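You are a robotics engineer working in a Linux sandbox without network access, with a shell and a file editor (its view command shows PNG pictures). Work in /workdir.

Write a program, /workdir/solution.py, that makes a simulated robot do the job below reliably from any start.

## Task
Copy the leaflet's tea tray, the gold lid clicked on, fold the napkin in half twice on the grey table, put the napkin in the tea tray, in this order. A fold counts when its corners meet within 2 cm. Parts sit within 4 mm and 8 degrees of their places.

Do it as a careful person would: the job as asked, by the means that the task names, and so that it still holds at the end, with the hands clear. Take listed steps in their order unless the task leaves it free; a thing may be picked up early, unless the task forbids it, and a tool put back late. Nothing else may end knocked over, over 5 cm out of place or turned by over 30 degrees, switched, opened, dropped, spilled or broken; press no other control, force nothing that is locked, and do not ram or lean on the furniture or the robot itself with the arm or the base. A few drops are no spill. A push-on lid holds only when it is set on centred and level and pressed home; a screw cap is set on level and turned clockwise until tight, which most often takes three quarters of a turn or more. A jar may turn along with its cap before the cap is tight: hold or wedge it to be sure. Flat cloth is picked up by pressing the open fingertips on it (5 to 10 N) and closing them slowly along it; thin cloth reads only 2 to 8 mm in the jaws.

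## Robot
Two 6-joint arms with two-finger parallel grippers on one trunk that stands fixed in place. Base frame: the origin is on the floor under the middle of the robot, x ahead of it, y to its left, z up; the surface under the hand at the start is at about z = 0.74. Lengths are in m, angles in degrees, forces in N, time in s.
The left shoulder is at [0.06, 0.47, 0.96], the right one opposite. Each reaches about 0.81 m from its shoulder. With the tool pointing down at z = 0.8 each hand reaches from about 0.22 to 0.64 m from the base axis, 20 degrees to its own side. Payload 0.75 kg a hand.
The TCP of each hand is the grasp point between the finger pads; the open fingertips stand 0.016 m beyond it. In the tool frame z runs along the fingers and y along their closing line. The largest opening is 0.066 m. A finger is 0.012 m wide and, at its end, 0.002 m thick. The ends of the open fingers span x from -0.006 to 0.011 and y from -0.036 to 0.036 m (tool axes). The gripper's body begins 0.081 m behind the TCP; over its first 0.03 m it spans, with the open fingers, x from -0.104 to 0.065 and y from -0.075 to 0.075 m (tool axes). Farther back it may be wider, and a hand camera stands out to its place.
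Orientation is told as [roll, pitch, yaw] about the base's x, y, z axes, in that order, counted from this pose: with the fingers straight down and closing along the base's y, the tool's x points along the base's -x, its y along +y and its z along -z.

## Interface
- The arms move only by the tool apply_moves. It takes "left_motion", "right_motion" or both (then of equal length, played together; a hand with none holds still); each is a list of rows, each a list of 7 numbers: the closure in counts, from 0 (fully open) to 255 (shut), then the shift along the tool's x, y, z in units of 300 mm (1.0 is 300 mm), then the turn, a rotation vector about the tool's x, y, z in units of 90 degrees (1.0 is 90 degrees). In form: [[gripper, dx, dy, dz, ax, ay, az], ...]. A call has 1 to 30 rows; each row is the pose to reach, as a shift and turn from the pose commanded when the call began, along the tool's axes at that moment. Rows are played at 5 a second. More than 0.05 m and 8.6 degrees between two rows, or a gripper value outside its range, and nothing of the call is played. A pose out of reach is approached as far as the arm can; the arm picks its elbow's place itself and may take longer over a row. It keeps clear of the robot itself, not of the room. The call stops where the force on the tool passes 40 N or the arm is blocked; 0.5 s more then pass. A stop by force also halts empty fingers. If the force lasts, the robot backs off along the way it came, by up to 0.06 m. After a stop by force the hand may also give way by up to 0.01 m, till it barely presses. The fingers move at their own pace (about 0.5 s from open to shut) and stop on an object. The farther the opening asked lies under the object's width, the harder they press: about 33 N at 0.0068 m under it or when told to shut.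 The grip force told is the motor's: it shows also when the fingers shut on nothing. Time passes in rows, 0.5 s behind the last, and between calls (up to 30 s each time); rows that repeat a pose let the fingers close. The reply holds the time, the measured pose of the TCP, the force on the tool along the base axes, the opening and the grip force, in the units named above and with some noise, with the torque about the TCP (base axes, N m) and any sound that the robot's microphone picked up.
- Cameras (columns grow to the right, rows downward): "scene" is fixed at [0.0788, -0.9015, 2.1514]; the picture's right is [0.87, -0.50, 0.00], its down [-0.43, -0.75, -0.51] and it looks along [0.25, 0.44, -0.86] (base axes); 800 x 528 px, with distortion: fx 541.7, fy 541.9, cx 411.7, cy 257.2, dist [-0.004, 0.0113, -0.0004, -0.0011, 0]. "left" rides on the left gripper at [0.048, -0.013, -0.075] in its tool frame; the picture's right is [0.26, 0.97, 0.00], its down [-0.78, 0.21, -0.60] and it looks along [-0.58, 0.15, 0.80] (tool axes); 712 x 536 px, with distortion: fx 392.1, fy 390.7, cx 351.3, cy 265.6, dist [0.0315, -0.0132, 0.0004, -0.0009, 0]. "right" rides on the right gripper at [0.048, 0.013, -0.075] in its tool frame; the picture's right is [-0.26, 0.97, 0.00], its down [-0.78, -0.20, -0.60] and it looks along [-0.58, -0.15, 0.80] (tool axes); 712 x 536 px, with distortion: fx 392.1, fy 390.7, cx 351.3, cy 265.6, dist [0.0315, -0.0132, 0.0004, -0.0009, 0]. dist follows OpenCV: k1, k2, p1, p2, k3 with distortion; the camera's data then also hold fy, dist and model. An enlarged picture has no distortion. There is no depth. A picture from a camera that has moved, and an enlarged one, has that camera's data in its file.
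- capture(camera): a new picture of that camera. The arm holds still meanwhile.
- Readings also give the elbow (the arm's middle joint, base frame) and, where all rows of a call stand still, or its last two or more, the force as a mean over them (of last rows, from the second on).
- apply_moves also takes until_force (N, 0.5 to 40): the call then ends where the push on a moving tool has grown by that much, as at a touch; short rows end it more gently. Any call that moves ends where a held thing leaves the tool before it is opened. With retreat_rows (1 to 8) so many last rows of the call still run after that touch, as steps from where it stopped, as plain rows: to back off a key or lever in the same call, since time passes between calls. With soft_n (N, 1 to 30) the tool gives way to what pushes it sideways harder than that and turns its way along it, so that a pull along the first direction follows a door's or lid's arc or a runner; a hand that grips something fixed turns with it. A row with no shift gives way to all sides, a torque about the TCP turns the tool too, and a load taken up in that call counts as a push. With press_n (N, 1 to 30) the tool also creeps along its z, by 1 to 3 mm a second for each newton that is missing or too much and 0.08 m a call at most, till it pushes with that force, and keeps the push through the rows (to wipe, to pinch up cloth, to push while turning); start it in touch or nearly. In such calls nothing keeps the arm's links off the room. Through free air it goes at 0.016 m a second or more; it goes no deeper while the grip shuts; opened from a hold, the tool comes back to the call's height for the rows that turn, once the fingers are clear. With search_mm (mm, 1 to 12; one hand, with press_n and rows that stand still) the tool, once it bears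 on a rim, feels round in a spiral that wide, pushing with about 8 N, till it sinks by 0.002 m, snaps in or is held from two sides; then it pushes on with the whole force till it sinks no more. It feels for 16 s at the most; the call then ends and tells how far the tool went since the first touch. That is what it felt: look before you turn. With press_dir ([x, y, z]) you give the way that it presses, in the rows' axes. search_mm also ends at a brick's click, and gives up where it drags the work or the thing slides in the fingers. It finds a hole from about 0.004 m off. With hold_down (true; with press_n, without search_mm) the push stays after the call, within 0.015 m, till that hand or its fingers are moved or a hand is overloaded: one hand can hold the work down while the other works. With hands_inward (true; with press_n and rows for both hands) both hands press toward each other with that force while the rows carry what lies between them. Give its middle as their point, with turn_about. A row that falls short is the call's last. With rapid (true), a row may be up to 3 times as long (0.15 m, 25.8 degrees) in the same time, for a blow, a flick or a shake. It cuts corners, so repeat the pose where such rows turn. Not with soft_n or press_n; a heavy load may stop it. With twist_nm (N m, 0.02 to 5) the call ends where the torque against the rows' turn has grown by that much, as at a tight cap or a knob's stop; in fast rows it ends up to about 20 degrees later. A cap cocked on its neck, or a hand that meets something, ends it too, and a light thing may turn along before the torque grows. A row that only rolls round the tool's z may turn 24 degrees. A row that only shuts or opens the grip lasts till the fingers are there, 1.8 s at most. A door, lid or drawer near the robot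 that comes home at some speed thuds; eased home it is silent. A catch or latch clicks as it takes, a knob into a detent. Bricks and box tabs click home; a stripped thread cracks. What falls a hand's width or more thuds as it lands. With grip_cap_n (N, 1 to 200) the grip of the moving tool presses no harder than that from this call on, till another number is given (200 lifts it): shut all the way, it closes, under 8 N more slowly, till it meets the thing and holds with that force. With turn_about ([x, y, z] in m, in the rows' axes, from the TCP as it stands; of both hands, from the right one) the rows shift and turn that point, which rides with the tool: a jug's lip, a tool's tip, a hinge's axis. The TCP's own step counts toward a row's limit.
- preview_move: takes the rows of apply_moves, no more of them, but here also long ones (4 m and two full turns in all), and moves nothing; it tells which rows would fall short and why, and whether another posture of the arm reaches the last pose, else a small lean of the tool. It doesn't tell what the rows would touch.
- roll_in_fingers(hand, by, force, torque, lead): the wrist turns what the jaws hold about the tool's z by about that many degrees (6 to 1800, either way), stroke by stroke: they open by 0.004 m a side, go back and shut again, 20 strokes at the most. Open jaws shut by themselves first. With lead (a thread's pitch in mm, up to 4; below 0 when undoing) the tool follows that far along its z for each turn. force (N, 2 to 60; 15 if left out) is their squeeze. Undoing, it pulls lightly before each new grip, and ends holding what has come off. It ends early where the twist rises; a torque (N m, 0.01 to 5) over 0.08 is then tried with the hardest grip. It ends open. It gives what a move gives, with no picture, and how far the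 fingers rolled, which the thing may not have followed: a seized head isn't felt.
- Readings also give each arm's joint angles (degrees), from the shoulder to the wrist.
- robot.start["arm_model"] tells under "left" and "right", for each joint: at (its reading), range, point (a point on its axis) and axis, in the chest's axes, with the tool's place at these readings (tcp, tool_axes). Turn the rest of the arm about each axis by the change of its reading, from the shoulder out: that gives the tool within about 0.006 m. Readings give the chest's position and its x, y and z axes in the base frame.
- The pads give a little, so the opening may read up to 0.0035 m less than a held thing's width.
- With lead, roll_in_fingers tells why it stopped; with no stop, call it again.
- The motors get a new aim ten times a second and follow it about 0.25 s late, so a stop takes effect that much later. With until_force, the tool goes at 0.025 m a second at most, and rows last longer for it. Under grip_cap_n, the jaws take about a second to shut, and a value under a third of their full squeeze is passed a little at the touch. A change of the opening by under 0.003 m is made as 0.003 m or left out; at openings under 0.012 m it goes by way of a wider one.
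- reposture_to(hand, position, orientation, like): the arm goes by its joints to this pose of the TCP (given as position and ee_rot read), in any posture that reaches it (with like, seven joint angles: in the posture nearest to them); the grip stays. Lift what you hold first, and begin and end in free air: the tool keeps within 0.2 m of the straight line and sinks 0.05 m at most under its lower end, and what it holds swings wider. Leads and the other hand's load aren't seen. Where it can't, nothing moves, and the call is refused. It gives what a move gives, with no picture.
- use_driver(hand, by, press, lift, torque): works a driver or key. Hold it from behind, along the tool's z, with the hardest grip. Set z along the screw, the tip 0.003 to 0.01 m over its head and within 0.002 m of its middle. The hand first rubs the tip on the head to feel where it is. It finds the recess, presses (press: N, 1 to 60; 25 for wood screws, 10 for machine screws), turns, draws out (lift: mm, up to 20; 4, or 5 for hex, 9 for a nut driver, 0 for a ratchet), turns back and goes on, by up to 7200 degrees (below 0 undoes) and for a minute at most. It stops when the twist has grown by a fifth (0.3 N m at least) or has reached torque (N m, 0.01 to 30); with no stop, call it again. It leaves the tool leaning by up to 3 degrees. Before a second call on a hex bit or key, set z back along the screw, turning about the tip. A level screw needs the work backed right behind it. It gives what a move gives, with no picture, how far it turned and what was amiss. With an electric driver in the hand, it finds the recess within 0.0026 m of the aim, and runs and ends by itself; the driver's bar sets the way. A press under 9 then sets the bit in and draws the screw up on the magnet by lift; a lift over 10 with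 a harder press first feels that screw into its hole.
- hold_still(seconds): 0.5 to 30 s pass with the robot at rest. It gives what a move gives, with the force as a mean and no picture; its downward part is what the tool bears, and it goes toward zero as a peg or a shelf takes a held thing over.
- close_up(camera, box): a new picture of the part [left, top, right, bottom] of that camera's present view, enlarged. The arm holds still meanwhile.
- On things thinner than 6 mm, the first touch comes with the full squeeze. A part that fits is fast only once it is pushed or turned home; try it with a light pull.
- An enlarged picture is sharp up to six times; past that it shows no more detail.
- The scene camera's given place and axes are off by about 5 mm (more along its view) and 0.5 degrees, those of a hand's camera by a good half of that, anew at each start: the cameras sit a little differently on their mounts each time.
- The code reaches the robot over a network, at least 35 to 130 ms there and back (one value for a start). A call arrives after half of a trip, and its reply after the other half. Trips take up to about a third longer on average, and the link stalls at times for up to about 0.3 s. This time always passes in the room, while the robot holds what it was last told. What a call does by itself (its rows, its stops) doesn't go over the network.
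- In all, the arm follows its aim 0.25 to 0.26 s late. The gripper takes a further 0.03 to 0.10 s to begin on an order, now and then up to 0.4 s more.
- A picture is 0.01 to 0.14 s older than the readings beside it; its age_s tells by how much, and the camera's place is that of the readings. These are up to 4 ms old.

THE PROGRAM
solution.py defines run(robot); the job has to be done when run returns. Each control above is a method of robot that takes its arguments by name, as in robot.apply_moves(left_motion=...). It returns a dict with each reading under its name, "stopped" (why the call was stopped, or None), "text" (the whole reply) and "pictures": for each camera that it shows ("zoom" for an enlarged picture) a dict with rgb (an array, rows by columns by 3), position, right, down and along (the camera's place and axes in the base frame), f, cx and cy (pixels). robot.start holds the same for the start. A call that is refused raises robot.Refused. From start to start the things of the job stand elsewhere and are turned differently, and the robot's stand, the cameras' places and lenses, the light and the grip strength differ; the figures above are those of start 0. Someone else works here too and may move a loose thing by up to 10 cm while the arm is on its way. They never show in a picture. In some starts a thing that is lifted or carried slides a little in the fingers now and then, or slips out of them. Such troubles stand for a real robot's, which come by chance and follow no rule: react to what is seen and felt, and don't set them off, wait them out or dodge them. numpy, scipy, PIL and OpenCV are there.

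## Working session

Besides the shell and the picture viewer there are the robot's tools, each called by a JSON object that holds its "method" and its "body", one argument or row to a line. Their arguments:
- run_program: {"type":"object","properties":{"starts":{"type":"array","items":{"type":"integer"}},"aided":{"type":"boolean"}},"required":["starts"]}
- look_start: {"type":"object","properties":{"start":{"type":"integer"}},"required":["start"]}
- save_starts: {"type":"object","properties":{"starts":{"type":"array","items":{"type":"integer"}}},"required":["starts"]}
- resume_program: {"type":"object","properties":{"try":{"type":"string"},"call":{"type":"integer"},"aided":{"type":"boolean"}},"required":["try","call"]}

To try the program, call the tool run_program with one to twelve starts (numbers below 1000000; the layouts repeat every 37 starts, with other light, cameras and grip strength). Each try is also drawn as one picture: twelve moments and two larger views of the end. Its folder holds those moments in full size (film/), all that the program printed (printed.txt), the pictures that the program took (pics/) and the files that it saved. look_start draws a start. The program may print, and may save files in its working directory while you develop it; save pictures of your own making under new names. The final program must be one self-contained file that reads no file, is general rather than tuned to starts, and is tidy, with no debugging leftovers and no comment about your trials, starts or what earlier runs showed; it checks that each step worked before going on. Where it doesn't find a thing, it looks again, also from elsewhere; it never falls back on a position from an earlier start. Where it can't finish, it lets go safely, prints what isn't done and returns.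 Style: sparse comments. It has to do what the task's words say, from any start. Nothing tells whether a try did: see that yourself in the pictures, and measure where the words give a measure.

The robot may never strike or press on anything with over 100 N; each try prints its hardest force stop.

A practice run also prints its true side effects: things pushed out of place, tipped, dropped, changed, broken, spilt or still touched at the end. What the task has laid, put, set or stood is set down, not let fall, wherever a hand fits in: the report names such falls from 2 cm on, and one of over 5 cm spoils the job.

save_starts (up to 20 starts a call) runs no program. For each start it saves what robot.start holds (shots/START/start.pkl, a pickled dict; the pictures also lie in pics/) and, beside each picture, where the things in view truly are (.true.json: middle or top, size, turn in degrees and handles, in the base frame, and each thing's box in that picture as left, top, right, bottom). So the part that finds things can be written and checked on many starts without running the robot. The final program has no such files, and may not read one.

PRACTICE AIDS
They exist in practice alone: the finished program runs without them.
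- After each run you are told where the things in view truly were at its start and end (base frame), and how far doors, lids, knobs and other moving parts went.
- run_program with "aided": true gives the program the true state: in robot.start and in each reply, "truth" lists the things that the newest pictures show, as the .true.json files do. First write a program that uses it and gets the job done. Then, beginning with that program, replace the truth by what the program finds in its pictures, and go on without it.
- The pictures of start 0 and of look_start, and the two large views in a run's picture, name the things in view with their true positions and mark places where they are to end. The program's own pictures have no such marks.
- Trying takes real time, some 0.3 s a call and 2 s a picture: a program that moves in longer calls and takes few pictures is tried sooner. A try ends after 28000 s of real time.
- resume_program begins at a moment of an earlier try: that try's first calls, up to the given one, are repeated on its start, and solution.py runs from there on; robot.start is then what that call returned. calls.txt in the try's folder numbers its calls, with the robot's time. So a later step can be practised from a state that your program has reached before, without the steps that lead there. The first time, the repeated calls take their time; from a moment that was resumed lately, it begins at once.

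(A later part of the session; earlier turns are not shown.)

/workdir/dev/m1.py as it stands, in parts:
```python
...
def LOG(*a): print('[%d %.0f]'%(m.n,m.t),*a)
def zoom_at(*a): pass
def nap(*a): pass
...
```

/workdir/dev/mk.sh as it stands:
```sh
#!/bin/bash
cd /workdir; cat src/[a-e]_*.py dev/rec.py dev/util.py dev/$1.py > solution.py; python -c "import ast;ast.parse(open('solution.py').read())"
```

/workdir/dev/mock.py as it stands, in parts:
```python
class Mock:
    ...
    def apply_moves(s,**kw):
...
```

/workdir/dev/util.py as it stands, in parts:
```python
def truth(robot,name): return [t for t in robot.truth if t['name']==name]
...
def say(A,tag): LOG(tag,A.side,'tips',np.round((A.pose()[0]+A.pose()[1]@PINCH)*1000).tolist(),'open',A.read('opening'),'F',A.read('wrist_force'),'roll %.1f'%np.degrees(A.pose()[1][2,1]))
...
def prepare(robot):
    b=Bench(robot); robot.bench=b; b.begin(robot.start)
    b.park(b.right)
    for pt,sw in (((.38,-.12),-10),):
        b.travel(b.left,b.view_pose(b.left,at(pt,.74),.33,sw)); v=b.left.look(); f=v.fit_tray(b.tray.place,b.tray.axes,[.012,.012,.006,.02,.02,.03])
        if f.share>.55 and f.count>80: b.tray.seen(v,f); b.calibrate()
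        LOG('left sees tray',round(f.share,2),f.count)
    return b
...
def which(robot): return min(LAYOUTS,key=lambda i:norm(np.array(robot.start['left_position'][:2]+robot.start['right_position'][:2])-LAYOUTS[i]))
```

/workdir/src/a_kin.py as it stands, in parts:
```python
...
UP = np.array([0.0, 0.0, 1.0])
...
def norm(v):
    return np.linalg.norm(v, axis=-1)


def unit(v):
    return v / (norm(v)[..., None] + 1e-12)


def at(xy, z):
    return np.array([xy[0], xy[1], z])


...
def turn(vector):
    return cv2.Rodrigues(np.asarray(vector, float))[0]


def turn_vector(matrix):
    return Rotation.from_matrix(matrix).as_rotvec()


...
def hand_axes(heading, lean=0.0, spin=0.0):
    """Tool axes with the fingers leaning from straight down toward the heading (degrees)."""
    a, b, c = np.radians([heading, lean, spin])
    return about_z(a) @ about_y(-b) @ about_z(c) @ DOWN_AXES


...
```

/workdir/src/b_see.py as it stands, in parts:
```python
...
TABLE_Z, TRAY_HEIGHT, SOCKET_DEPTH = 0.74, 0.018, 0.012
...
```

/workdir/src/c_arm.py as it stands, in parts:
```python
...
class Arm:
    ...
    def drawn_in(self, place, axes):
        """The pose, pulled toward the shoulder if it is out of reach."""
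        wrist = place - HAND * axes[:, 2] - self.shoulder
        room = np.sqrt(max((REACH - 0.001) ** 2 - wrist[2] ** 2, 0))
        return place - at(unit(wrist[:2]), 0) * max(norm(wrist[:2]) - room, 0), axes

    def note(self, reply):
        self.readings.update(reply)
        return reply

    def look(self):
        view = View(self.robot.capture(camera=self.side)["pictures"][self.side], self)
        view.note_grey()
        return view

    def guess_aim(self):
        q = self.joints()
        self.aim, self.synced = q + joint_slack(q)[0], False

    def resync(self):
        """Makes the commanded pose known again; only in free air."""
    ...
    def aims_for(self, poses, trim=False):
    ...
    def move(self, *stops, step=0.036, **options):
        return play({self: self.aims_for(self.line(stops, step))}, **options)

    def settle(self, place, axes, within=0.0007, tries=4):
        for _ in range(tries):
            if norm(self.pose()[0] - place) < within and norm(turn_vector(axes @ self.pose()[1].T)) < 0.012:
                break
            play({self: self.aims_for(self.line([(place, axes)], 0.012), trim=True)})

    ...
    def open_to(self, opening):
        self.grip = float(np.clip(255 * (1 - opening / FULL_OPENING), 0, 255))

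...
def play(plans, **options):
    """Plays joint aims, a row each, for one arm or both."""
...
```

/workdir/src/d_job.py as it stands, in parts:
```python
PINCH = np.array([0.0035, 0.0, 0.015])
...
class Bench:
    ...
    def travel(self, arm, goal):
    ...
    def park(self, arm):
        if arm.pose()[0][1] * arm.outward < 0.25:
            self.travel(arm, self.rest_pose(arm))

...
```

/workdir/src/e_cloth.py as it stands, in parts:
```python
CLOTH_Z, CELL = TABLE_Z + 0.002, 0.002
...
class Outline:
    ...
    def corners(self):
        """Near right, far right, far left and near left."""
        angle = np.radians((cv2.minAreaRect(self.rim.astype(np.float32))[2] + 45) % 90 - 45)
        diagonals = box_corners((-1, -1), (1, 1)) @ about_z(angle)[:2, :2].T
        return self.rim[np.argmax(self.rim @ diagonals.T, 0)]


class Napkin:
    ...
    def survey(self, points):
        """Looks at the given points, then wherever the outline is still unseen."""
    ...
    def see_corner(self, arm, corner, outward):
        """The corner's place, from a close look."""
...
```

View /workdir/dev/n007.jpg

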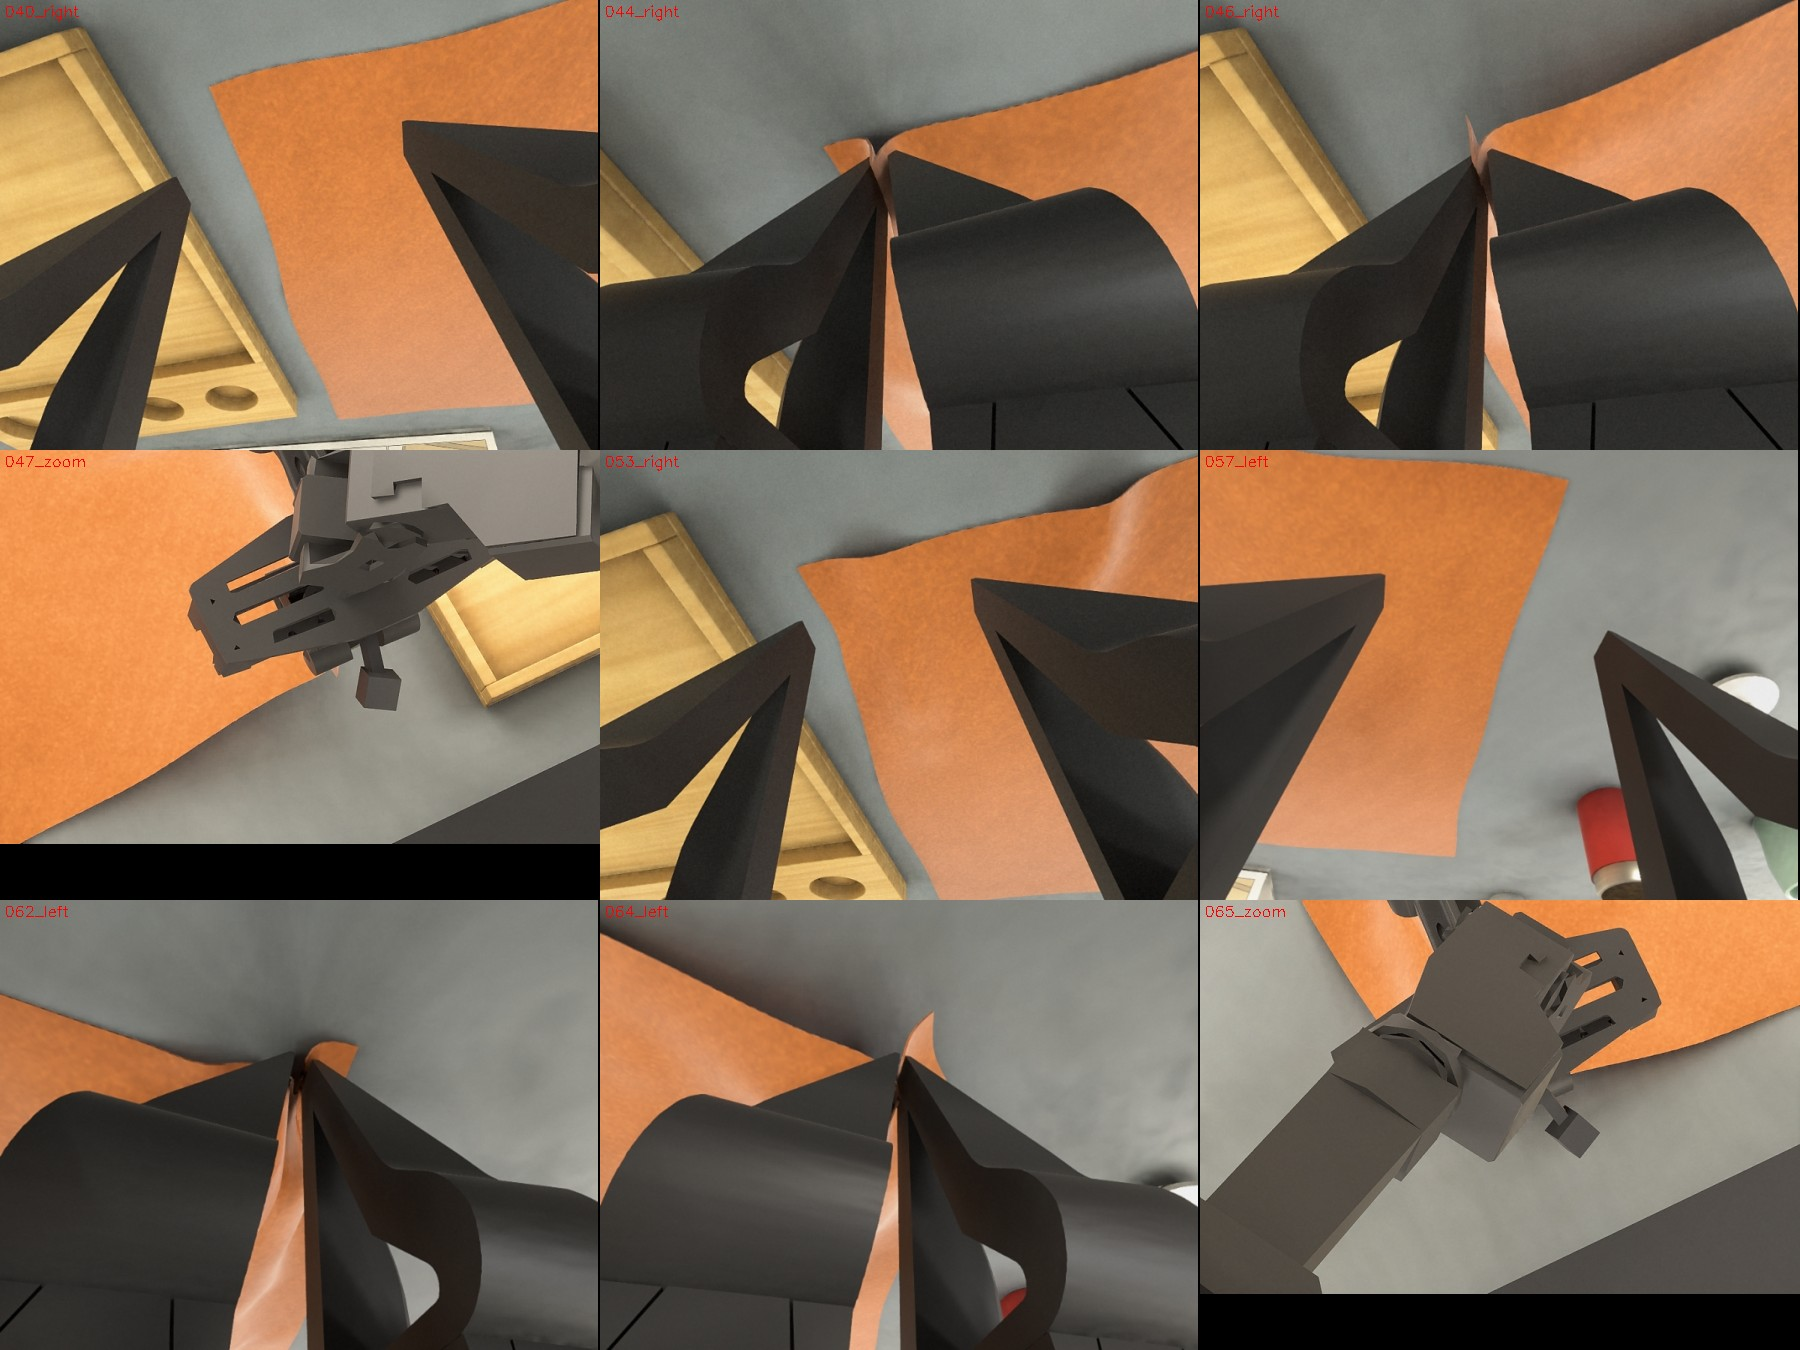

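```bash
cd /workdir && cat src/b_see.py && cat dev/mock.py dev/m1.py
```

```text
class Kind:
    """A round part. In mm: its profile (radius, height), its rings (radius, height, dip toward the eye) and the height
    of the fingertips on it. Then the limits of its top's looks, as View.looks gives them."""

    def __init__(self, name, profile, rings, grasp, looks):
        self.name, self.looks = name, np.array(looks)
        self.radii, self.heights = np.array(profile).T / 1000
        self.rings = np.array(rings) / 1000
        self.height, self.radius = self.heights[-1], self.radii.max()
        self.grasp = grasp / 1000
        self.width = 2 * self.radius_at(self.grasp + np.arange(0, 0.012, 0.001)).max()

    def radius_at(self, heights):
        return np.interp(heights, self.heights, self.radii)

    def depth(self, place, axis, points):
        """How deep points lie in the part; below 0 outside it."""
        offsets = points - place
        z = offsets @ axis
        r = np.sqrt(np.maximum((offsets ** 2).sum(-1) - z ** 2, 0))
        return np.minimum(self.radius_at(z) - r, np.minimum(z, self.height - z))

    def hides(self, place, axis, points, eye, margin):
        rays = unit(eye - points)
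        nearest = ((place + axis * self.height / 2 - points) * rays).sum(-1)
        steps = np.clip(nearest[:, None] + np.linspace(-0.045, 0.045, 46), 0.001, norm(eye - points)[:, None])
        return self.depth(place, axis, points[:, None] + steps[..., None] * rays[:, None]).max(1) > -margin

    def edges(self, place, axes, eye):
        axis = axes[:, 2]
        height = (eye - place) @ axis
        out = eye - place - height * axis
        u = unit(out)
        v = np.cross(axis, u)
        a = np.linspace(0, 2 * np.pi, 48, endpoint=False)[:, None]
        points = [r * (np.cos(a) * u + np.sin(a) * v) + (z - sag * np.cos(a)) * axis for r, z, sag in self.rings]
        tangents = [np.cos(a) * v - np.sin(a) * u] * len(points)
        z = np.arange(0.003, self.height - 0.003, 0.0002)
        r, slope = self.radius_at(z), (self.radius_at(z + 0.002) - self.radius_at(z - 0.002)) / 0.004
        cosine = np.clip((r + slope * (height - z)) / (norm(out) + 1e-9), -1, 1)
        run = np.cumsum(np.hypot(r * np.gradient(np.arccos(cosine)), 0.0002 * norm(unit(eye - place) @ axes[:, :2]))) // 0.003
        keep = (np.diff(run, prepend=0) > 0) & (abs(cosine) < 1) & (abs(slope) < 0.42)
        z, r, slope, cosine = (x[keep, None] for x in (z, r, slope, cosine))
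        for side in (1, -1):
            outward = cosine * u + side * np.sqrt(1 - cosine ** 2) * v
            points.append(r * outward + z * axis)
            tangents.append(axis + slope * outward)
        points, tangents = place + np.vstack(points), np.vstack(tangents)
        seen = ~self.hides(place, axis, points, eye, -0.0007)
        return points[seen], tangents[seen]


CUP = Kind("cup", [(20, 0), (21, 1), (21.5, 12), (23.3, 20), (26.6, 31), (27, 40), (26.9, 53), (26, 54)],
           [(27, 53.5, 0), (23.8, 53.6, 0.1), (21.1, 0.7, -0.4)],
           34, [(-0.35, 0), (-0.35, -0.06), (-1.3, 0.1), (-2.2, -0.5)])
POT = Kind("honey pot", [(20, 0), (20.9, 1), (21.2, 12), (22.7, 18), (25.8, 32), (25.1, 45), (19.5, 63), (20.7, 74), (20.3, 75)],
           [(20.9, 74.3, 0.1), (17.8, 74.7, 0.6), (20.5, 0.7, -0.4)],
           31, [(0.01, 0.15), (-0.17, -0.01), (-1.2, 0.45), (-2.2, -0.5)])
CADDY = Kind("caddy", [(25, 0), (25, 56), (23.3, 56.1), (23.3, 66), (22.5, 67)],
             [(23, 66, -0.6), (20.4, 67.2, 0.3), (24.9, 56, 0.3), (24.9, 0.4, -0.4)],
             38, [(0.15, 0.4), (-0.45, -0.18), (-1.7, -0.6), (-2.2, 0)])
GOLD_LID = Kind("gold lid", [(26, 0), (25.9, 15), (25, 16)],
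                [(25, 15.8, 0), (25.8, 0.2, 0.2)],
                7.5, [(-0.05, 0.4), (-1.2, -0.2), (-0.6, 0.9), (-0.5, 0.2)])
POT_LID = Kind("pot lid", [(14, 0), (14, 6.9), (22.5, 7), (22.5, 9.5), (7.1, 12.5), (7.5, 19), (7.9, 26), (5, 29)],
               [(22.8, 8.4, 0.5)],
               16, [(-0.1, 0.12), (-0.1, 0.09), (0.14, 0.9), (-0.55, 0.15)])
STRAINER = Kind("strainer", [(16.5, 0), (22.5, 25.9), (28.5, 26), (28.5, 29)],
                [(28.4, 28.9, 0), (21.6, 29, 0), (16, 0.3, -0.3)],
                21, [(-0.04, 0.12), (-0.045, 0.09), (-0.85, 0.2), (-1.15, 0.05)])
PARTS = [CUP, CUP, STRAINER, POT, CADDY, POT_LID, GOLD_LID]

TABLE_Z, TRAY_HEIGHT, SOCKET_DEPTH = 0.74, 0.018, 0.012
TRAY_TINT = np.array([0.7, 0.6, -0.5])
TRAY_HALF = np.array([0.16, 0.15])
BASIN = np.array([[-0.153, -0.143], [0.066, 0.143]])
SOCKETS = np.array([[0.113, 0.105, 0.0225], [0.113, 0.035, 0.0225], [0.113, -0.035, 0.0225], [0.113, -0.105, 0.026]])


def box_corners(low, high):
    return np.array([[low[0], low[1]], [high[0], low[1]], [high[0], high[1]], [low[0], high[1]]])


def tray_edges(place, axes, eye):
    """The tray's outline, basin and sockets, each running with the bright wood on its left."""
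    eye = axes.T @ (eye - place)
    points, tangents = [], []
    for corners, outer in ((box_corners(-TRAY_HALF, TRAY_HALF), True), (box_corners(*BASIN)[::-1], False)):
        for a, b in zip(corners, np.roll(corners, -1, 0)):
            side_shows = outer and cross(b - a, eye[:2] - a) < 0
            line = a + np.linspace(0.02, 0.98, 56)[:, None] * (b - a)
            points.append(np.c_[line, np.full(56, 0 if side_shows else TRAY_HEIGHT)])
            tangents.append(np.tile(at(unit(b - a), 0), (56, 1)))
    a = np.linspace(0, 2 * np.pi, 40, endpoint=False)
    for x, y, r in SOCKETS:
        points.append(np.c_[x + r * np.cos(a), y + r * np.sin(a), 0 * a + TRAY_HEIGHT])
        tangents.append(np.c_[np.sin(a), -np.cos(a), 0 * a])
    return place + np.vstack(points) @ axes.T, np.vstack(tangents) @ axes.T


def finger_edges(opening):
    """The fingers' outline in the tool frame, running with the finger on its right."""
    tip_back, tip_front = np.array([-1.23, -0.1, 15]), np.array([8.55, -0.1, 15])
    lines = [(tip_back, tip_front, 8, 0.15, 0.85), ([8.55, 2.27, 15], [15.73, 17.03, -20], 20, 0.04, 0.75),
             ([-17.39, 4.37, -30], tip_back, 24, 0, 0.96)]
    points, tangents = [], []
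    for side in (1, -1):
        for a, b, count, begin, end in lines:
            a, b = ((np.array(p) / 1000 + [0, opening / 2, 0]) * [1, side, 1] for p in (a, b))
            points.append(a + np.linspace(begin, end, count)[:, None] * (b - a))
            tangents.append(np.tile(unit(b - a) * side, (count, 1)))
    return np.vstack(points), np.vstack(tangents)


class Fit:
    """Where a model's edges lie in a picture, and what share of them was found there."""

    def __init__(self, place, axes, share=0.0, count=0, in_view=0.0):
        self.place, self.axes, self.share, self.count, self.in_view = place, axes, share, count, in_view
        self.axis = axes[:, 2]


class View:
    """A picture of a hand's camera, without its distortion, placed by the arm's calibration."""

    FINGER = np.array([[-1.2, -0.1, 15], [8.6, -0.1, 15], [8.6, 2.3, 15], [14.5, 14.5, -14], [21, 29, -40], [5, 45, -60],
                       [-28.2, 7.4, -60]]) / 1000

    def __init__(self, picture, arm):
        self.arm, self.joints, self.opening = arm, arm.joints(), arm.read("opening")
        self.f, self.centre = picture["f"], np.array([picture["cx"], picture["cy"]])
        lens = np.array([[self.f, 0, picture["cx"]], [0, self.f, picture["cy"]], [0, 0, 1]])
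        given = lens * [[1, 1, 1], [1, picture.get("fy", self.f) / self.f, 1], [1, 1, 1]]
        size = picture["rgb"].shape[1::-1]
        maps = cv2.initUndistortRectifyMap(given, np.array(picture.get("dist", [0] * 5), float), None, lens, size, cv2.CV_32FC1)
        rgb = cv2.remap(picture["rgb"], *maps, cv2.INTER_CUBIC, borderMode=cv2.BORDER_REPLICATE)
        self.rgb = cv2.GaussianBlur(rgb.astype(np.float32), (0, 0), 0.8)
        self.update()

    def update(self):
        self.tool = forward(self.arm.side, self.joints + self.arm.bias)
        self.eye, self.axes = compose(self.tool, self.arm.camera)
        hidden = np.zeros(self.rgb.shape[:2], np.uint8)
        for side in (1, -1):
            corners = (self.FINGER + [0, self.opening / 2, 0]) * [1, side, 1]
            cv2.fillPoly(hidden, [np.round(self.project(self.tool[0] + corners @ self.tool[1].T)).astype(np.int32)], 1)
        self.clear = cv2.dilate(hidden, np.ones((9, 9), np.uint8)) == 0
        self.clear[:3] = self.clear[-3:] = self.clear[:, :3] = self.clear[:, -3:] = False

    def project(self, points):
        local = (points - self.eye) @ self.axes
        return np.clip(local[..., :2] / np.maximum(local[..., 2:], 0.003) * self.f + self.centre, -9000, 9000)

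    def sample(self, pixels):
        flat = pixels.reshape(len(pixels), -1, 2).astype(np.float32)
        return cv2.remap(self.rgb, flat, None, cv2.INTER_LINEAR, borderMode=cv2.BORDER_REPLICATE).reshape(*pixels.shape[:-1], 3)

    def shows(self, pixels):
        spots = np.clip(np.round(pixels).astype(int), 0, np.array(self.clear.shape[::-1]) - 1)
        return self.clear[spots[..., 1], spots[..., 0]]

    def unhidden(self, points, things, margin=0.002):
        seen = self.shows(self.project(points))
        for thing in things:
            if seen.any():
                seen[seen] = ~thing.kind.hides(thing.place, thing.axis, points[seen], self.eye, margin)
        return seen

    def steps_across(self, pixels, normals, reach, tint):
        """Edge strength (0 to 1) at half-pixel steps along the normals, and each peak's exact offset."""
        offsets = np.arange(-2 * reach - 3, 2 * reach + 4) / 2
        spots = pixels[:, None] + offsets[:, None] * normals[:, None]
        along = normals[:, None, ::-1] * [1, -1]
        before, after = self.sample(spots - 1.5 * along), self.sample(spots + 1.5 * along)
        colours = (before + after + self.sample(spots)) / 3
        change = colours[:, 4:] - colours[:, :-4]
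        size = norm(change) if tint is None else np.maximum(change @ tint, 0)
        left, middle, right = size[:, :-2], size[:, 1:-1], size[:, 2:]
        peak = (middle >= left) & (middle > right) & self.shows(spots[:, 3:-3])
        contrast = np.maximum(middle - 0.8 * norm(after - before)[:, 3:-3], 0) / (colours[:, 3:-3].mean(2) + 60)
        exact = offsets[3:-3] + 0.25 * (left - right) / np.minimum(left - 2 * middle + right, -1e-6)
        return peak * contrast ** 2 / (contrast ** 2 + 0.045 ** 2), exact

    def fit(self, edges, place, axes, spread, things=(), tint=None, pivot=0.0):
        """Lays a model's edges on the picture's: a random search within the spread (3 shifts, 3 turns), then least squares."""
        spread, change = np.array(spread, float), np.zeros(6)
        middle = place + pivot * axes[:, 2]
        draws = np.random.default_rng(0).normal(size=(2500, 6)) * spread
        draws[0] = 0
        for scale in (1, 0.5, 0.25, 0.1, 0, 0, 0, 0):
            rotation = turn(change[3:])
            fit = Fit(middle + change[:3] + rotation @ (place - middle), rotation @ axes)
            points, tangents = edges(fit.place, fit.axes, self.eye)
            seen = self.unhidden(points, things)
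            if seen.sum() < 12:
                return fit
            points, tangents = points[seen], tangents[seen]
            pixels = self.project(points)
            normals = unit(self.project(points + 1e-4 * tangents) - pixels)[:, ::-1] * [1, -1]
            moves = [*np.eye(3), *(np.cross(e, points - middle - change[:3]) for e in np.eye(3))]
            slopes = np.array([((self.project(points + 1e-5 * m) - pixels) * normals).sum(1) for m in moves]).T / 1e-5
            if scale:
                shifts = (scale * draws @ slopes.T).astype(np.float32)
                reach = int(min(2.5 * shifts.std(0).max(), 90)) + 3
                strength = self.steps_across(pixels, normals, reach, tint)[0]
                slack = max(0.22 * shifts.std(), 0.7)
                soft = strength.copy()
                for k in range(1, int(4 * slack) + 1):
                    near = strength * np.exp(-(k / 2 / slack) ** 2 / 2)
                    soft[:, k:] = np.maximum(soft[:, k:], near[:, :-k])
                    soft[:, :-k] = np.maximum(soft[:, :-k], near[:, k:])
                soft[:, [0, -1]] = 0
                scores = soft[np.arange(len(points)), np.clip(np.round(2 * (shifts + reach)).astype(int), 0, 4 * reach)].mean(1)
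                change += scale * draws[np.argmax(scores - 0.006 * (((change + scale * draws) / (spread + 1e-9)) ** 2).sum(1))]
            else:
                strength, exact = self.steps_across(pixels, normals, 3, tint)
                best = np.arange(len(points)), np.argmax(strength * np.exp(-(np.arange(-6, 7) / 5) ** 2), 1)
                strength, misses = strength[best], np.clip(exact[best], -4, 4)
                weights = 0.5 * strength / (1 + (misses / 0.8) ** 2)
                prior = np.diag(1 / (spread + 1e-6) ** 2)
                change += np.linalg.solve(slopes.T * weights @ slopes + prior, slopes.T @ (weights * misses) - prior @ change)
        fit.share, fit.count, fit.in_view = np.mean(strength * np.exp(-(misses / 1.5) ** 2)), len(points), seen.mean()
        return fit

    def fit_part(self, kind, place, axis, spread, things=()):
        return self.fit(kind.edges, place, axes_about(axis), spread, things, pivot=kind.rings[0][1])

    def fit_tray(self, place, axes, spread, things=()):
        return self.fit(tray_edges, place, axes, spread, things, TRAY_TINT)

    def fit_camera(self):
        """The camera's pose in the tool frame, from where the open fingers lie in the picture."""
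        points, tangents = finger_edges(self.opening)
        self.clear[3:-3, 3:-3] = True
        fit = self.fit(lambda place, axes, eye: (place + points @ axes.T, tangents @ axes.T), *self.tool,
                       [0.003] * 3 + [0.004] * 3, tint=np.full(3, 0.6), pivot=-0.075)
        return relative((fit.place, fit.axes), (self.eye, self.axes)), fit.share

    def from_above(self, z, low, high, cell):
        """The picture laid on a level plane: the plane's points, their colours and which of them show."""
        x, y = np.meshgrid(np.arange(low[0], high[0], cell), np.arange(low[1], high[1], cell))
        points = np.dstack([x, y, np.full_like(x, z)])
        pixels = self.project(points)
        return points, self.sample(pixels), self.shows(pixels)

    def likely_places(self, outlines, z, low, high, cell, blur, count):
        """Where on a level plane the picture's edges best follow one of the outlines (points and tangents about 0)."""
        border = max(abs(points).max() for points, _ in outlines) + cell
        points, colours, shown = self.from_above(z, np.subtract(low, border), np.add(high, border), cell)
        gy, gx = np.gradient(np.log(colours + 40), axis=(0, 1))
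        energy = (gx ** 2 + gy ** 2).sum(2) + 0.025 ** 2
        fields = [cv2.GaussianBlur(f / energy * shown, (0, 0), blur / cell) for f in ((gy ** 2 - gx ** 2).sum(2), -2 * (gx * gy).sum(2))]
        half, scores = int(border / cell) + 1, []
        for outline, tangents in outlines:
            columns, rows = (np.round(outline[:, :2] / cell).astype(int) + half).T
< truncated lines 258-259 >
... in zip(fields, (np.cos(angles), np.sin(angles))):
                kernel = np.zeros((2 * half + 1, 2 * half + 1), np.float32)
                np.add.at(kernel, (rows, columns), weights / len(outline))
                score = score + cv2.filter2D(field.astype(np.float32), -1, kernel, borderType=cv2.BORDER_CONSTANT)
            scores.append(score * np.all((points[..., :2] >= low) & (points[..., :2] <= high), 2))
        best = np.max(scores, 0)
        peaks = np.argwhere((best > 0.08) & (best >= cv2.dilate(best, np.ones((13, 13), np.uint8))))
        peaks = sorted(map(tuple, peaks), key=lambda peak: -best[peak])[:count]
        return [(points[peak], np.argmax([score[peak] for score in scores])) for peak in peaks]

    def likely_parts(self, kind, low, high, count):
        a = np.linspace(0, 2 * np.pi, 120, endpoint=False)
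        radius, height, _ = kind.rings[0]
        rings = [(np.c_[np.cos(a), np.sin(a)] * radius * scale, np.c_[-np.sin(a), np.cos(a)]) for scale in (0.88, 0.94, 1, 1.06)]
        return [p - height * UP for p, _ in self.likely_places(rings, TABLE_Z + height, low, high, 0.0015, 0.001, count)]

    def note_grey(self):
        """Keeps the table's colour, as this camera shows it."""
        _, colours, shown = self.from_above(TABLE_Z, (0.31, -0.42), (0.66, 0.52), 0.004)
        colours = colours[shown & (np.ptp(colours, axis=2) < 0.3 * colours.max(2)) & (colours.min(2) > 60)]
        if len(colours) > 900:
            self.arm.greys.append(np.median(colours, 0))
            self.arm.grey = np.median(self.arm.greys, 0)

    def colours_on(self, fit, radii, height):
        a, r = (g.ravel()[:, None] for g in np.meshgrid(np.linspace(0, 6.1, 30), radii))
        pixels = self.project(fit.place + r * (np.cos(a) * fit.axes[:, 0] + np.sin(a) * fit.axes[:, 1]) + height * fit.axis)
        pixels = pixels[self.shows(pixels)]
        return self.sample(pixels) if len(pixels) else np.zeros((1, 3))

    def looks(self, kind, fit):
        """The top's log red/green, blue/green and brightness against the table, and its darkest tenth against its rim."""
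        radius, height, _ = kind.rings[0]
        top, rim = self.colours_on(fit, radius * np.linspace(0.15, 0.7, 5), height), self.colours_on(fit, [radius - 0.0014], height)
        red, green, blue = np.log((np.median(top, 0) + 5) / (self.arm.grey + 5))
        return np.array([red - green, blue - green, green, np.log((np.percentile(top.mean(1), 10) + 5) / (np.median(rim.mean(1)) + 5))])

    def resembles(self, kind, fit):
        looks = self.looks(kind, fit)
        return bool(np.all((looks > kind.looks[:, 0]) & (looks < kind.looks[:, 1])))

    def find_parts(self, kinds, low, high, doubt, things=()):
        """The upright parts within an area, best first; doubt is how far the camera's tilt may be off."""
        found = []
        for kind in kinds:
            for place in self.likely_parts(kind, low, high, 3 + int(9 * norm(np.subtract(high, low)))):
                if self.resembles_roughly(kind, place):
                    depth = 0.003 + 0.7 * doubt * norm(place - self.eye)
                    fit = self.fit_part(kind, place, UP, [0.004, 0.004, depth, doubt, doubt, 0], things)
                    fit.kind, fit.score = kind, fit.share + 0.0008 * fit.count - 0.02 * ((fit.place[2] - TABLE_Z) / depth) ** 2
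                    if fit.share > 0.48 and fit.score > 0.55 and fit.in_view > 0.55 and self.resembles(kind, fit):
                        found.append(fit)
        kept = []
        for fit in sorted(found, key=lambda fit: -fit.score):
            top = fit.place + fit.kind.rings[0][1] * fit.axis
            if all(norm(np.cross(unit(top - self.eye), other.place + other.kind.rings[0][1] * other.axis - self.eye)) > 0.025 for other in kept):
                kept.append(fit)
        return kept

    def resembles_roughly(self, kind, place):
        looks = self.looks(kind, Fit(place, np.eye(3)))[:2]
        return np.all((looks > kind.looks[:2, 0] - 0.1) & (looks < kind.looks[:2, 1] + 0.1))

    def find_tray(self, doubt):
        yaws = np.radians(np.arange(-24, 25, 6))
        outlines = [tray_edges(np.zeros(3), about_z(yaw), UP) for yaw in yaws]
        spread = [0.008, 0.008, 0.3 * doubt, doubt, doubt, 0.04]
        fits = [self.fit_tray(at(place, TABLE_Z), about_z(yaws[i]), spread)
                for place, i in self.likely_places(outlines, TABLE_Z + TRAY_HEIGHT, (0.3, -0.7), (0.7, 0), 0.003, 0.005, 5)]
        return max(fits, key=lambda fit: (fit.share - 0.4) * fit.count, default=None)


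class Thing:
    """A part or the tray at one resting place, with every look that the hands have had at it there."""

    def __init__(self, kind, z=TABLE_Z):
        self.kind, self.z, self.looks = kind, z, []
        self.mark = np.array([0, 0, kind.rings[0][1] if kind else TRAY_HEIGHT])
        self.place, self.axes, self.axis = np.zeros(3), np.eye(3), UP

    def seen(self, view, fit):
        self.looks.append((view.arm, view.joints, relative(view.tool, (fit.place + fit.axes @ self.mark, fit.axes))))
        self.place, self.axes, self.axis = fit.place, fit.axes, fit.axis

    def last_seen(self):
        """Its pose by the last look alone: right for that hand, near where it looked from."""
        arm, joints, local = self.looks[-1]
        place, axes = compose(forward(arm.side, joints + arm.bias), local)
        return place - (axes @ self.mark if self.kind is None else self.mark), axes


def calibrate(arms, things):
    """Finds the joints' offsets with which all looks at each thing agree and put it level at its known height."""
    things = [thing for thing in things if thing.looks]
    for sweep in range(4):
        size = 12 + 3 * len(things)
        normal, pull = np.diag([1 / BIAS_SPREAD ** 2] * 12 + [1e-3] * (size - 12)), np.zeros(size)
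        pull[:12] = -np.concatenate([arm.bias for arm in arms]) / BIAS_SPREAD ** 2
        for k, thing in enumerate(things):
            yaw = np.arctan2(thing.axes[1, 0], thing.axes[0, 0])
            for arm, joints, local in thing.looks:
                tool = forward(arm.side, joints + arm.bias)
                (place, axes), (eye, _) = compose(tool, local), compose(tool, arm.camera)
                points, pivots = joint_axes(arm.side, joints + arm.bias)
                slopes, first = np.zeros((6, size)), 6 * arms.index(arm)
                slopes[:, first:first + 6] = np.c_[np.cross(pivots, place - points), pivots].T
                slopes[[0, 1, 5], 12 + 3 * k + np.arange(3)] = -1
                miss = np.r_[place - at(thing.place, thing.z + thing.mark[2]), turn_vector(axes @ about_z(-yaw))]
                distance, ray = norm(place - eye), unit(place - eye)
                across = 0.001 + 0.005 * distance
                weights = np.zeros((6, 6))
                weights[:3, :3] = np.linalg.inv(across ** 2 * np.eye(3) + np.outer(ray, ray) * (0.05 * distance ** 2) ** 2 * bool(thing.kind))
                weights[3:, 3:] = np.eye(3) / 0.007 ** 2 * (thing.kind is None)
                weights /= 1 + (miss @ weights @ miss / 12 if sweep else 0)
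                normal += slopes.T @ weights @ slopes
                pull -= slopes.T @ weights @ miss
        change = np.linalg.solve(normal, pull)
        for i, arm in enumerate(arms):
            arm.bias = arm.bias + change[6 * i:6 * i + 6]
        for thing, (x, y, yaw) in zip(things, change[12:].reshape(-1, 3)):
            thing.place, thing.axis = at(thing.place[:2] + [x, y], thing.z), UP
            thing.axes = about_z(np.arctan2(thing.axes[1, 0], thing.axes[0, 0]) + yaw)
class Mock:
    class Refused(Exception): pass
    COL={CUP:((165,205,180),(70,88,78)),POT:((225,225,220),(75,72,68)),CADDY:((170,50,45),(62,51,38)),GOLD_LID:((150,120,45),(180,145,62)),POT_LID:((225,225,222),(232,232,230)),STRAINER:((172,168,170),(120,118,121))}
    def __init__(s,n,hook=None):
        d=pickle.load(open(f'/workdir/shots/{n}/start.pkl','rb')); s.rng=np.random.default_rng(n); s.t=0; s.hook=hook; s.n=0
        s.arm={h:Arm(None,d,h) for h in('left','right')}; s.q={h:a.joints() for h,a in s.arm.items()}; s.cmd={h:forward(h,q+joint_slack(q)[0]) for h,q in s.q.items()}
        s.bias={h:s.rng.normal(size=6)*np.radians([.3,.3,.3,1.5,1.5,1.5]) for h in s.q}; s.op={h:.066 for h in s.q}; s.held={h:None for h in s.q}; s.parts=[]
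        for t in true_things(n):
            if t['name'] in NAMES: s.parts.append([NAMES[t['name']],at(t['centre'],.74),np.eye(3)])
            if t['name']=='napkin': s.nap=np.array(t['corners'])
            if t['name']=='grey table': s.table=np.array(t['top']); s.tray=at(s.table[:2]+[-.145,-.345],.74)
        if len(s.parts)<7: s.parts.append([next(k for k in PARTS if sum(p[0] is k for p in s.parts)<PARTS.count(k)),np.array([.55,.42,.74]),np.eye(3)])
        s.truth=[dict(name='napkin',corners=s.nap.tolist())]
        s.start=dict(s.reply(),pictures={h:s.pic(h) for h in s.q},truth=s.truth)
    def tool(s,h): return forward(h,s.q[h]+s.bias[h])
    def reply(s,stopped=None):
        r=dict(stopped=stopped,text='',time=s.t)
        for h,q in s.q.items():
            p,R=forward(h,q); r.update({h+'_position':p.round(4).tolist(),h+'_ee_rot':Rotation.from_matrix(R@DOWN_AXES).as_euler('xyz',degrees=True).round(1).tolist(),h+'_opening':s.op[h],h+'_finger_force':0,h+'_wrist_force':[0,0,0],h+'_joint angles':[0]*7})
        return r
    def floor(s,P):
        k,p,R=P; z=.74; o=p[:2]-s.tray[:2]
        if np.all(abs(o)<TRAY_HALF):
            z=.746 if (np.all(o>BASIN[0]) and np.all(o<BASIN[1])) or min(norm(SOCKETS[:,:2]-o))<.003 else .758
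        for Q in s.parts:
            if Q is not P and norm((Q[1]-p)[:2])<.02 and Q[1][2]<p[2]: z=max(z,Q[1][2]+{STRAINER:.028,POT_LID:.068,GOLD_LID:.056}.get(k,.05))
        return z-(body_points(k)@R.T)[:,2].min()
    def go(s,h,pose):
        if s.arm[h].span(*pose)>.6065: print('MOCK out of reach',h,s.n)
        a=inverse(h,*pose); sag,band=joint_slack(s.q[h]); s.q[h]=np.clip(s.q[h],a-sag-band,a-sag+band); s.cmd[h]=pose
        if s.held[h]:
            P,loc=s.held[h]; P[1:]=compose(s.tool(h),loc); dz=s.floor(P)-P[1][2]
            if dz>0: p,R=forward(h,s.q[h]); s.q[h]=inverse(h,p+dz*UP,R); P[1:]=compose(s.tool(h),loc)
        t=s.tool(h); pts=t[0]+hand_points(s.op[h])@t[1].T
        if pts[:,2].min()<.733: print('MOCK table hit',h,s.n)
        for P in s.parts:
            if not(s.held[h] and s.held[h][0] is P) and P[0].depth(P[1],P[2][:,2],pts).max()>.0015: print('MOCK hit',P[0].name,h,s.n)
    def drop(s,h):
        P=s.held[h][0]; s.held[h]=None; P[2]=axes_about(P[2][:,2]*(abs(P[2][2,2])>.9)*[0,0,1]+P[2][:,2]*[1,1,0]*(abs(P[2][2,2])<=.9)) if 0 else P[2]; P[1][2]=s.floor(P)
    def grip(s,h,g):
        want=.066*(1-g/255); t=s.tool(h)
        if s.held[h]:
            if want>s.op[h]+.002: s.drop(h); s.op[h]=want
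            return
        for w in np.arange(s.op[h],want,-.0005):
            pts=t[0]+np.array([(.003,w/2*sg,z) for sg in(1,-1) for z in np.arange(0,.0151,.001)])@t[1].T
            for P in s.parts:
                if P[0].depth(P[1],P[2][:,2],pts).max()>0:
                    loc=relative(t,(P[1],P[2])); c=relative(t,(P[1]+P[2][:,2]*P[0].height/2,P[2]))[0][1]; loc[0][1]-=c; s.held[h]=(P,loc); s.op[h]=w-2*abs(c); return
        s.op[h]=want
    def apply_moves(s,**kw):
        s.n+=1; stop=None
        for h in s.q:
            rows=kw.get(h+'_motion')
            if rows is None: continue
            assert 1<=len(rows)<=30; base=s.cmd[h]; last=base
            for r in rows:
                assert len(r)==7 and all(type(x) in(float,int) for x in r),r
                pose=compose(base,(np.array(r[1:4])*.3,turn(np.array(r[4:])*np.pi/2))); d=relative(last,pose); last=pose
                if norm(d[0])>.05 or norm(turn_vector(d[1]))>np.radians(8.6): raise s.Refused('row too far')
                s.go(h,pose); s.grip(h,r[0])
                stop=s.hook and s.hook(s,h)
                if stop: break
            s.t+=len(rows)*.2+.6
        return s.reply(stop)
    def reposture_to(s,hand,position,orientation,like):
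        s.go(hand,(np.array(position),Rotation.from_euler('xyz',orientation,degrees=True).as_matrix()@DOWN_AXES)); s.t+=1; return s.reply()
    def hold_still(s,seconds): s.t+=seconds; return s.reply()
    def pic(s,h):
        t=s.tool(h); eye,A=compose(t,s.arm[h].camera); im=np.zeros((536,712,3),np.uint8); im[:]=(190,170,160)
        def poly(P,c):
            L=(np.array(P)-eye)@A; out=[]
            for a,b in zip(L,np.roll(L,-1,0)):
                if a[2]>.01: out.append(a)
                if (a[2]>.01)!=(b[2]>.01): out.append(a+(b-a)*(.01-a[2])/(b[2]-a[2]))
            if len(out)>2: L=np.array(out); cv2.fillPoly(im,[np.round((L[:,:2]/L[:,2:]*392+[351,265])*16).astype(np.int32)],tuple(map(float,c)),cv2.LINE_AA,4)
        box=lambda c,lo,hi,z:np.c_[box_corners(lo,hi)+c[:2],[z]*4]
        a=np.linspace(0,2*np.pi,40,endpoint=False); C=np.c_[np.cos(a),np.sin(a),0*a]
        poly(box(s.table,(-.34,-.59),(.34,.59),.74),(145,150,150)); poly(s.nap,(225,130,60))
        for z in np.arange(.74,.7581,.003): poly(box(s.tray,-TRAY_HALF,TRAY_HALF,z),(235,200,120))
        poly(box(s.tray,*BASIN,.758),(190,150,80))
        for x,y,r in SOCKETS: poly(s.tray+[x,y,.018]+r*C,(170,130,70))
        L=[]
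        for k,p,R in s.parts:
            for z in np.r_[np.arange(0,k.height,.001),k.height]:
                if p[2]+z<.758 and abs(p[1]-s.tray[1])<.15 and p[0]>s.tray[0]+.07: continue
                c=np.array(s.COL[k][0])*(1 if z>k.height-.0015 or k is POT_LID else .85)
                if k is CADDY and z>.056: c=(170,170,160)
                L.append((-abs((eye-p)@R[:,2]-z)-10*(eye[2]-p[2]),p+(C*k.radius_at(z)+z*UP)@R.T,c))
            if (eye-p)@R[:,2]>k.height and k is not POT_LID: L.append((-abs((eye-p)@R[:,2]-k.height)+1e-4-10*(eye[2]-p[2]),p+(C*(k.rings[1][0] if k is not GOLD_LID else .025)+k.height*UP)@R.T,s.COL[k][1]))
        for _,P,c in sorted(L,key=lambda l:l[0]): poly(P,c)
        F=np.array([[-1.23,-.1,15],[8.55,-.1,15],[8.55,2.27,15],[15.73,17.03,-20],[21,29,-40],[5,45,-60],[-28.2,7.4,-60]])/1000
        for sg in(1,-1): poly(t[0]+((F+[0,s.op[h]/2,0])*[1,sg,1])@t[1].T,(45,45,45))
        return dict(rgb=np.clip(cv2.GaussianBlur(im,(0,0),.7)+s.rng.normal(size=im.shape)*1.5,0,255).astype(np.uint8),f=392.,cx=351.,cy=265.)
    def capture(s,camera):
        s.n+=1; p=s.pic(camera); cv2.imwrite('/tmp/mock/%03d.jpg'%s.n,p['rgb'][:,:,::-1]); return dict(stopped=None,text='',pictures={camera:p})
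exec(open('/workdir/dev/lab.py').read()); exec(open('/workdir/dev/mock.py').read()); exec(open('/workdir/dev/util.py').read()); exec(open('/workdir/dev/%s.py'%sys.argv[2]).read())
m=Mock(int(sys.argv[1])); t0=time.time()
def LOG(*a): print('[%d %.0f]'%(m.n,m.t),*a)
def zoom_at(*a): pass
def nap(*a): pass
try: main(m)
finally: print([(k.name,((p-m.tray)*1000).round(1).tolist()) for k,p,R in m.parts if p[1]<0],time.time()-t0)
```

```bash
cd /workdir && cat > dev/t_fold.py <<'EOF'
# mode, opening, lean at pinch, lean at lay, lay height, flap
VARIANT={1:('A',.05,0,-30,.015,.008),15:('A',.05,0,0,.015,.008),27:('B',.05,25,-20,.015,.008),2:('A',.066,0,-15,.02,.008)}
def tips(arm): p,a=arm.pose(); return p+a@PINCH
def go(arms,stops,step=.02):
    """stops: list of {arm:(tips,axes)}"""
    now={a:(tips(a),a.pose()[1]) for a in arms}; poses={a:[] for a in arms}
    for k,stop in enumerate(stops):
        rot={a:turn_vector(stop[a][1]@now[a][1].T) for a in arms}
        n=int(max(max(norm(stop[a][0]-now[a][0])/step,np.degrees(norm(rot[a]))/4) for a in arms))+1
        sh=np.arange(1,n+1)/n
        if k==len(stops)-1: sh=np.r_[sh[:-1],1-.4/n,1-.1/n,1]
        for a in arms:
            for s in sh:
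                ax=turn(s*rot[a])@now[a][1]; poses[a].append(a.drawn_in(now[a][0]+s*(stop[a][0]-now[a][0])-ax@PINCH,ax))
        now=stop
    return play({a:a.aims_for(poses[a]) for a in arms})
def main(robot):
    b=prepare(robot); N=Napkin(b)
    mode,op,l1,l2,zl,flap=VARIANT[which(robot)]
    c=N.survey([(.45,.1),(.45,-.1)]).corners(); LOG('corners',(c*1000).round().tolist()); nap(robot,'truth')
    u=unit(c[1]+c[2]-c[0]-c[3]); v=np.array([-u[1],u[0]]); hd=np.degrees(np.arctan2(u[1],u[0])); U,V=at(u,0),at(v,0)
    arms=[b.right,b.left]; S={b.right:1,b.left:-1}; C={b.right:c[0],b.left:c[3]}; AX={}; P={}; D={}
    b.park(b.left); b.park(b.right)
    for arm in arms:
        s=S[arm]; AX[arm]=hand_axes(hd+s*90) if mode=='A' else hand_axes(hd,l1)
        off=(flap+op/2)*u+s*.02*v if mode=='A' else .012*u+s*(flap+op/2)*v
        D[arm]=U if mode=='A' else s*V
        arm.open_to(op)
        b.travel(arm,(at(C[arm]+off,.80)-AX[arm]@PINCH,AX[arm])); arm.resync()
        f=N.see_corner(arm,C[arm],-u-s*v); LOG('corner close',f is not None and ((f-C[arm])*1000).round())
        if f is not None: C[arm]=f
        P[arm]=at(C[arm]+off,CLOTH_Z+.007)
        arm.move((P[arm]+.02*UP-AX[arm]@PINCH,AX[arm]),(P[arm]-AX[arm]@PINCH,AX[arm]),step=.015); arm.settle(P[arm]-AX[arm]@PINCH,AX[arm],.002,2); say(arm,'over')
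    rows={}
    for arm in arms:
        sh=np.r_[[0]*7,np.linspace(0,1,14),1,1]
        rows[arm.side+'_motion']=[[float(arm.grip+(255-arm.grip)*t),*(AX[arm].T@D[arm]*op/2*t/.3).tolist(),0,0,0] for t in sh]; arm.grip=255.
    r=b.left.note(robot.apply_moves(**rows,press_n=7,press_dir=(AX[b.left].T@-UP).round(3).tolist())); LOG(r['text'][:600])
    for arm in arms: arm.guess_aim(); say(arm,'pinched'); arm.look()
    nap(robot,'pinched')
    T={a:P[a]+D[a]*op/2 for a in arms}
    go(arms,[{a:(T[a]+.025*UP,AX[a]) for a in arms}],.008)
    for arm in arms: arm.resync(); say(arm,'lifted')
    g=flap+op if mode=='A' else .012; L=.343; H=L/2-g
    mid=(T[b.left]+T[b.right])/2; shift=(.32-mid[0])/u[0]
    tilt=lambda a,lean: turn(V*np.radians(l1-lean))@AX[a]
    pose=lambda du,z,lean,dv=0: {a:(at(T[a]+du*U+dv*V,TABLE_Z+z),tilt(a,lean)) for a in arms}
    def show(tag):
        for a in arms: say(a,tag); a.look()
        zoom_at(robot,at(mid+(shift+.08)*U,.78),.2); nap(robot,tag)
    go(arms,[pose(shift,H+.05,(l1+l2)/2)],.012); show('apex')
    def far():
        k=np.array(truth(robot,'napkin')[0].get('own_corners',truth(robot,'napkin')[0]['corners'])); k=k[np.argsort(k[:,2])[:2]]
        return (k.mean(0)-mid)@U,(k.mean(0)-mid)@V
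    f,dv=far(); LOG('far',f,dv)
    go(arms,[pose(f-g-H*.55,H*.75,l2,dv)],.012); show('half')
    f,dv=far(); LOG('far',f,dv)
    go(arms,[pose(f-g-H*.15,H*.35,l2,dv),pose(f-g,zl,l2,dv)],.008); show('laid')
    for w in (.01,.02,.03,.04):
        for a in arms: a.open_to(w)
        play({a:[a.aim] for a in arms})
    show('opened')
    go(arms,[pose(f-g+.03,.08,l2,dv)],.01)
    for a in arms: a.open_to(.066)
    go(arms,[pose(f-g,.13,0,dv)]); show('free')
    b.park(b.left); b.park(b.right); zoom_at(robot,at(mid+(shift+.08)*U,.75),.16); nap(robot,'end')
    N.survey([(.42,.1),(.42,-.1)])
EOF
python dev/m1.py 1 t_fold 2>&1 | tail -30; python dev/m1.py 27 t_fold 2>&1 | tail -12; dev/mk.sh t_fold
```

```text
[17 28] left sees tray 0.84 467
[30 49] corners [[264.0, -144.0], [604.0, -152.0], [606.0, 188.0], [268.0, 196.0]]
[33 56] corner close [ 0. -2.]
[34 58] over right tips [297.0, -127.0, 749.0] open 0.05 F [0, 0, 0] roll -0.0
[36 61] corner close [-2.  2.]
[37 64] over left tips [298.0, 177.0, 749.0] open 0.05 F [0, 0, 0] roll -0.0
[38 74] 
[38 74] pinched right tips [319.0, -132.0, 745.0] open 0.0 F [0, 0, 0] roll 0.4
[39 74] pinched left tips [316.0, 178.0, 746.0] open 0.0 F [0, 0, 0] roll -0.5
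[41 79] lifted right tips [324.0, -128.0, 770.0] open 0.0 F [0, 0, 0] roll 0.2
[41 80] lifted left tips [325.0, 177.0, 771.0] open 0.0 F [0, 0, 0] roll -0.3
[42 86] apex right tips [319.0, -127.0, 903.0] open 0.0 F [0, 0, 0] roll 14.8
[43 86] apex left tips [321.0, 177.0, 903.0] open 0.0 F [0, 0, 0] roll -14.8
[44 86] far 0.11662837227200532 -0.17292825563658384
[45 95] half right tips [315.0, -300.0, 825.0] open 0.0 F [0, 0, 0] roll 28.6
[46 95] half left tips [315.0, 5.0, 825.0] open 0.0 F [0, 0, 0] roll -28.7
[47 95] far 0.11662837227200532 -0.17292825563658384
[48 102] laid right tips [377.0, -302.0, 755.0] open 0.0 F [0, 0, 0] roll 28.6
[49 102] laid left tips [351.0, 32.0, 755.0] open 0.0 F [0, 0, 0] roll -28.7
[54 108] opened right tips [377.0, -302.0, 755.0] open 0.04 F [0, 0, 0] roll 28.6
[55 108] opened left tips [351.0, 32.0, 755.0] open 0.04 F [0, 0, 0] roll -28.7
[58 120] free right tips [377.0, -302.0, 870.0] open 0.066 F [0, 0, 0] roll 0.0
[59 120] free left tips [378.0, 2.0, 870.0] open 0.066 F [0, 0, 0] roll 0.0
[] 11.033258438110352
MOCK hit caddy left 50
MOCK hit caddy left 50
MOCK hit caddy left 50
MOCK hit caddy left 50
MOCK hit caddy left 50
MOCK hit caddy left 50
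MOCK hit caddy left 50
MOCK hit caddy left 50
MOCK hit caddy left 50
[51 121] free right tips [581.0, -212.0, 870.0] open 0.066 F [0, 0, 0] roll 0.0
[52 121] free left tips [522.0, 118.0, 870.0] open 0.066 F [0, 0, 0] roll 0.0
[] 7.133594989776611
```

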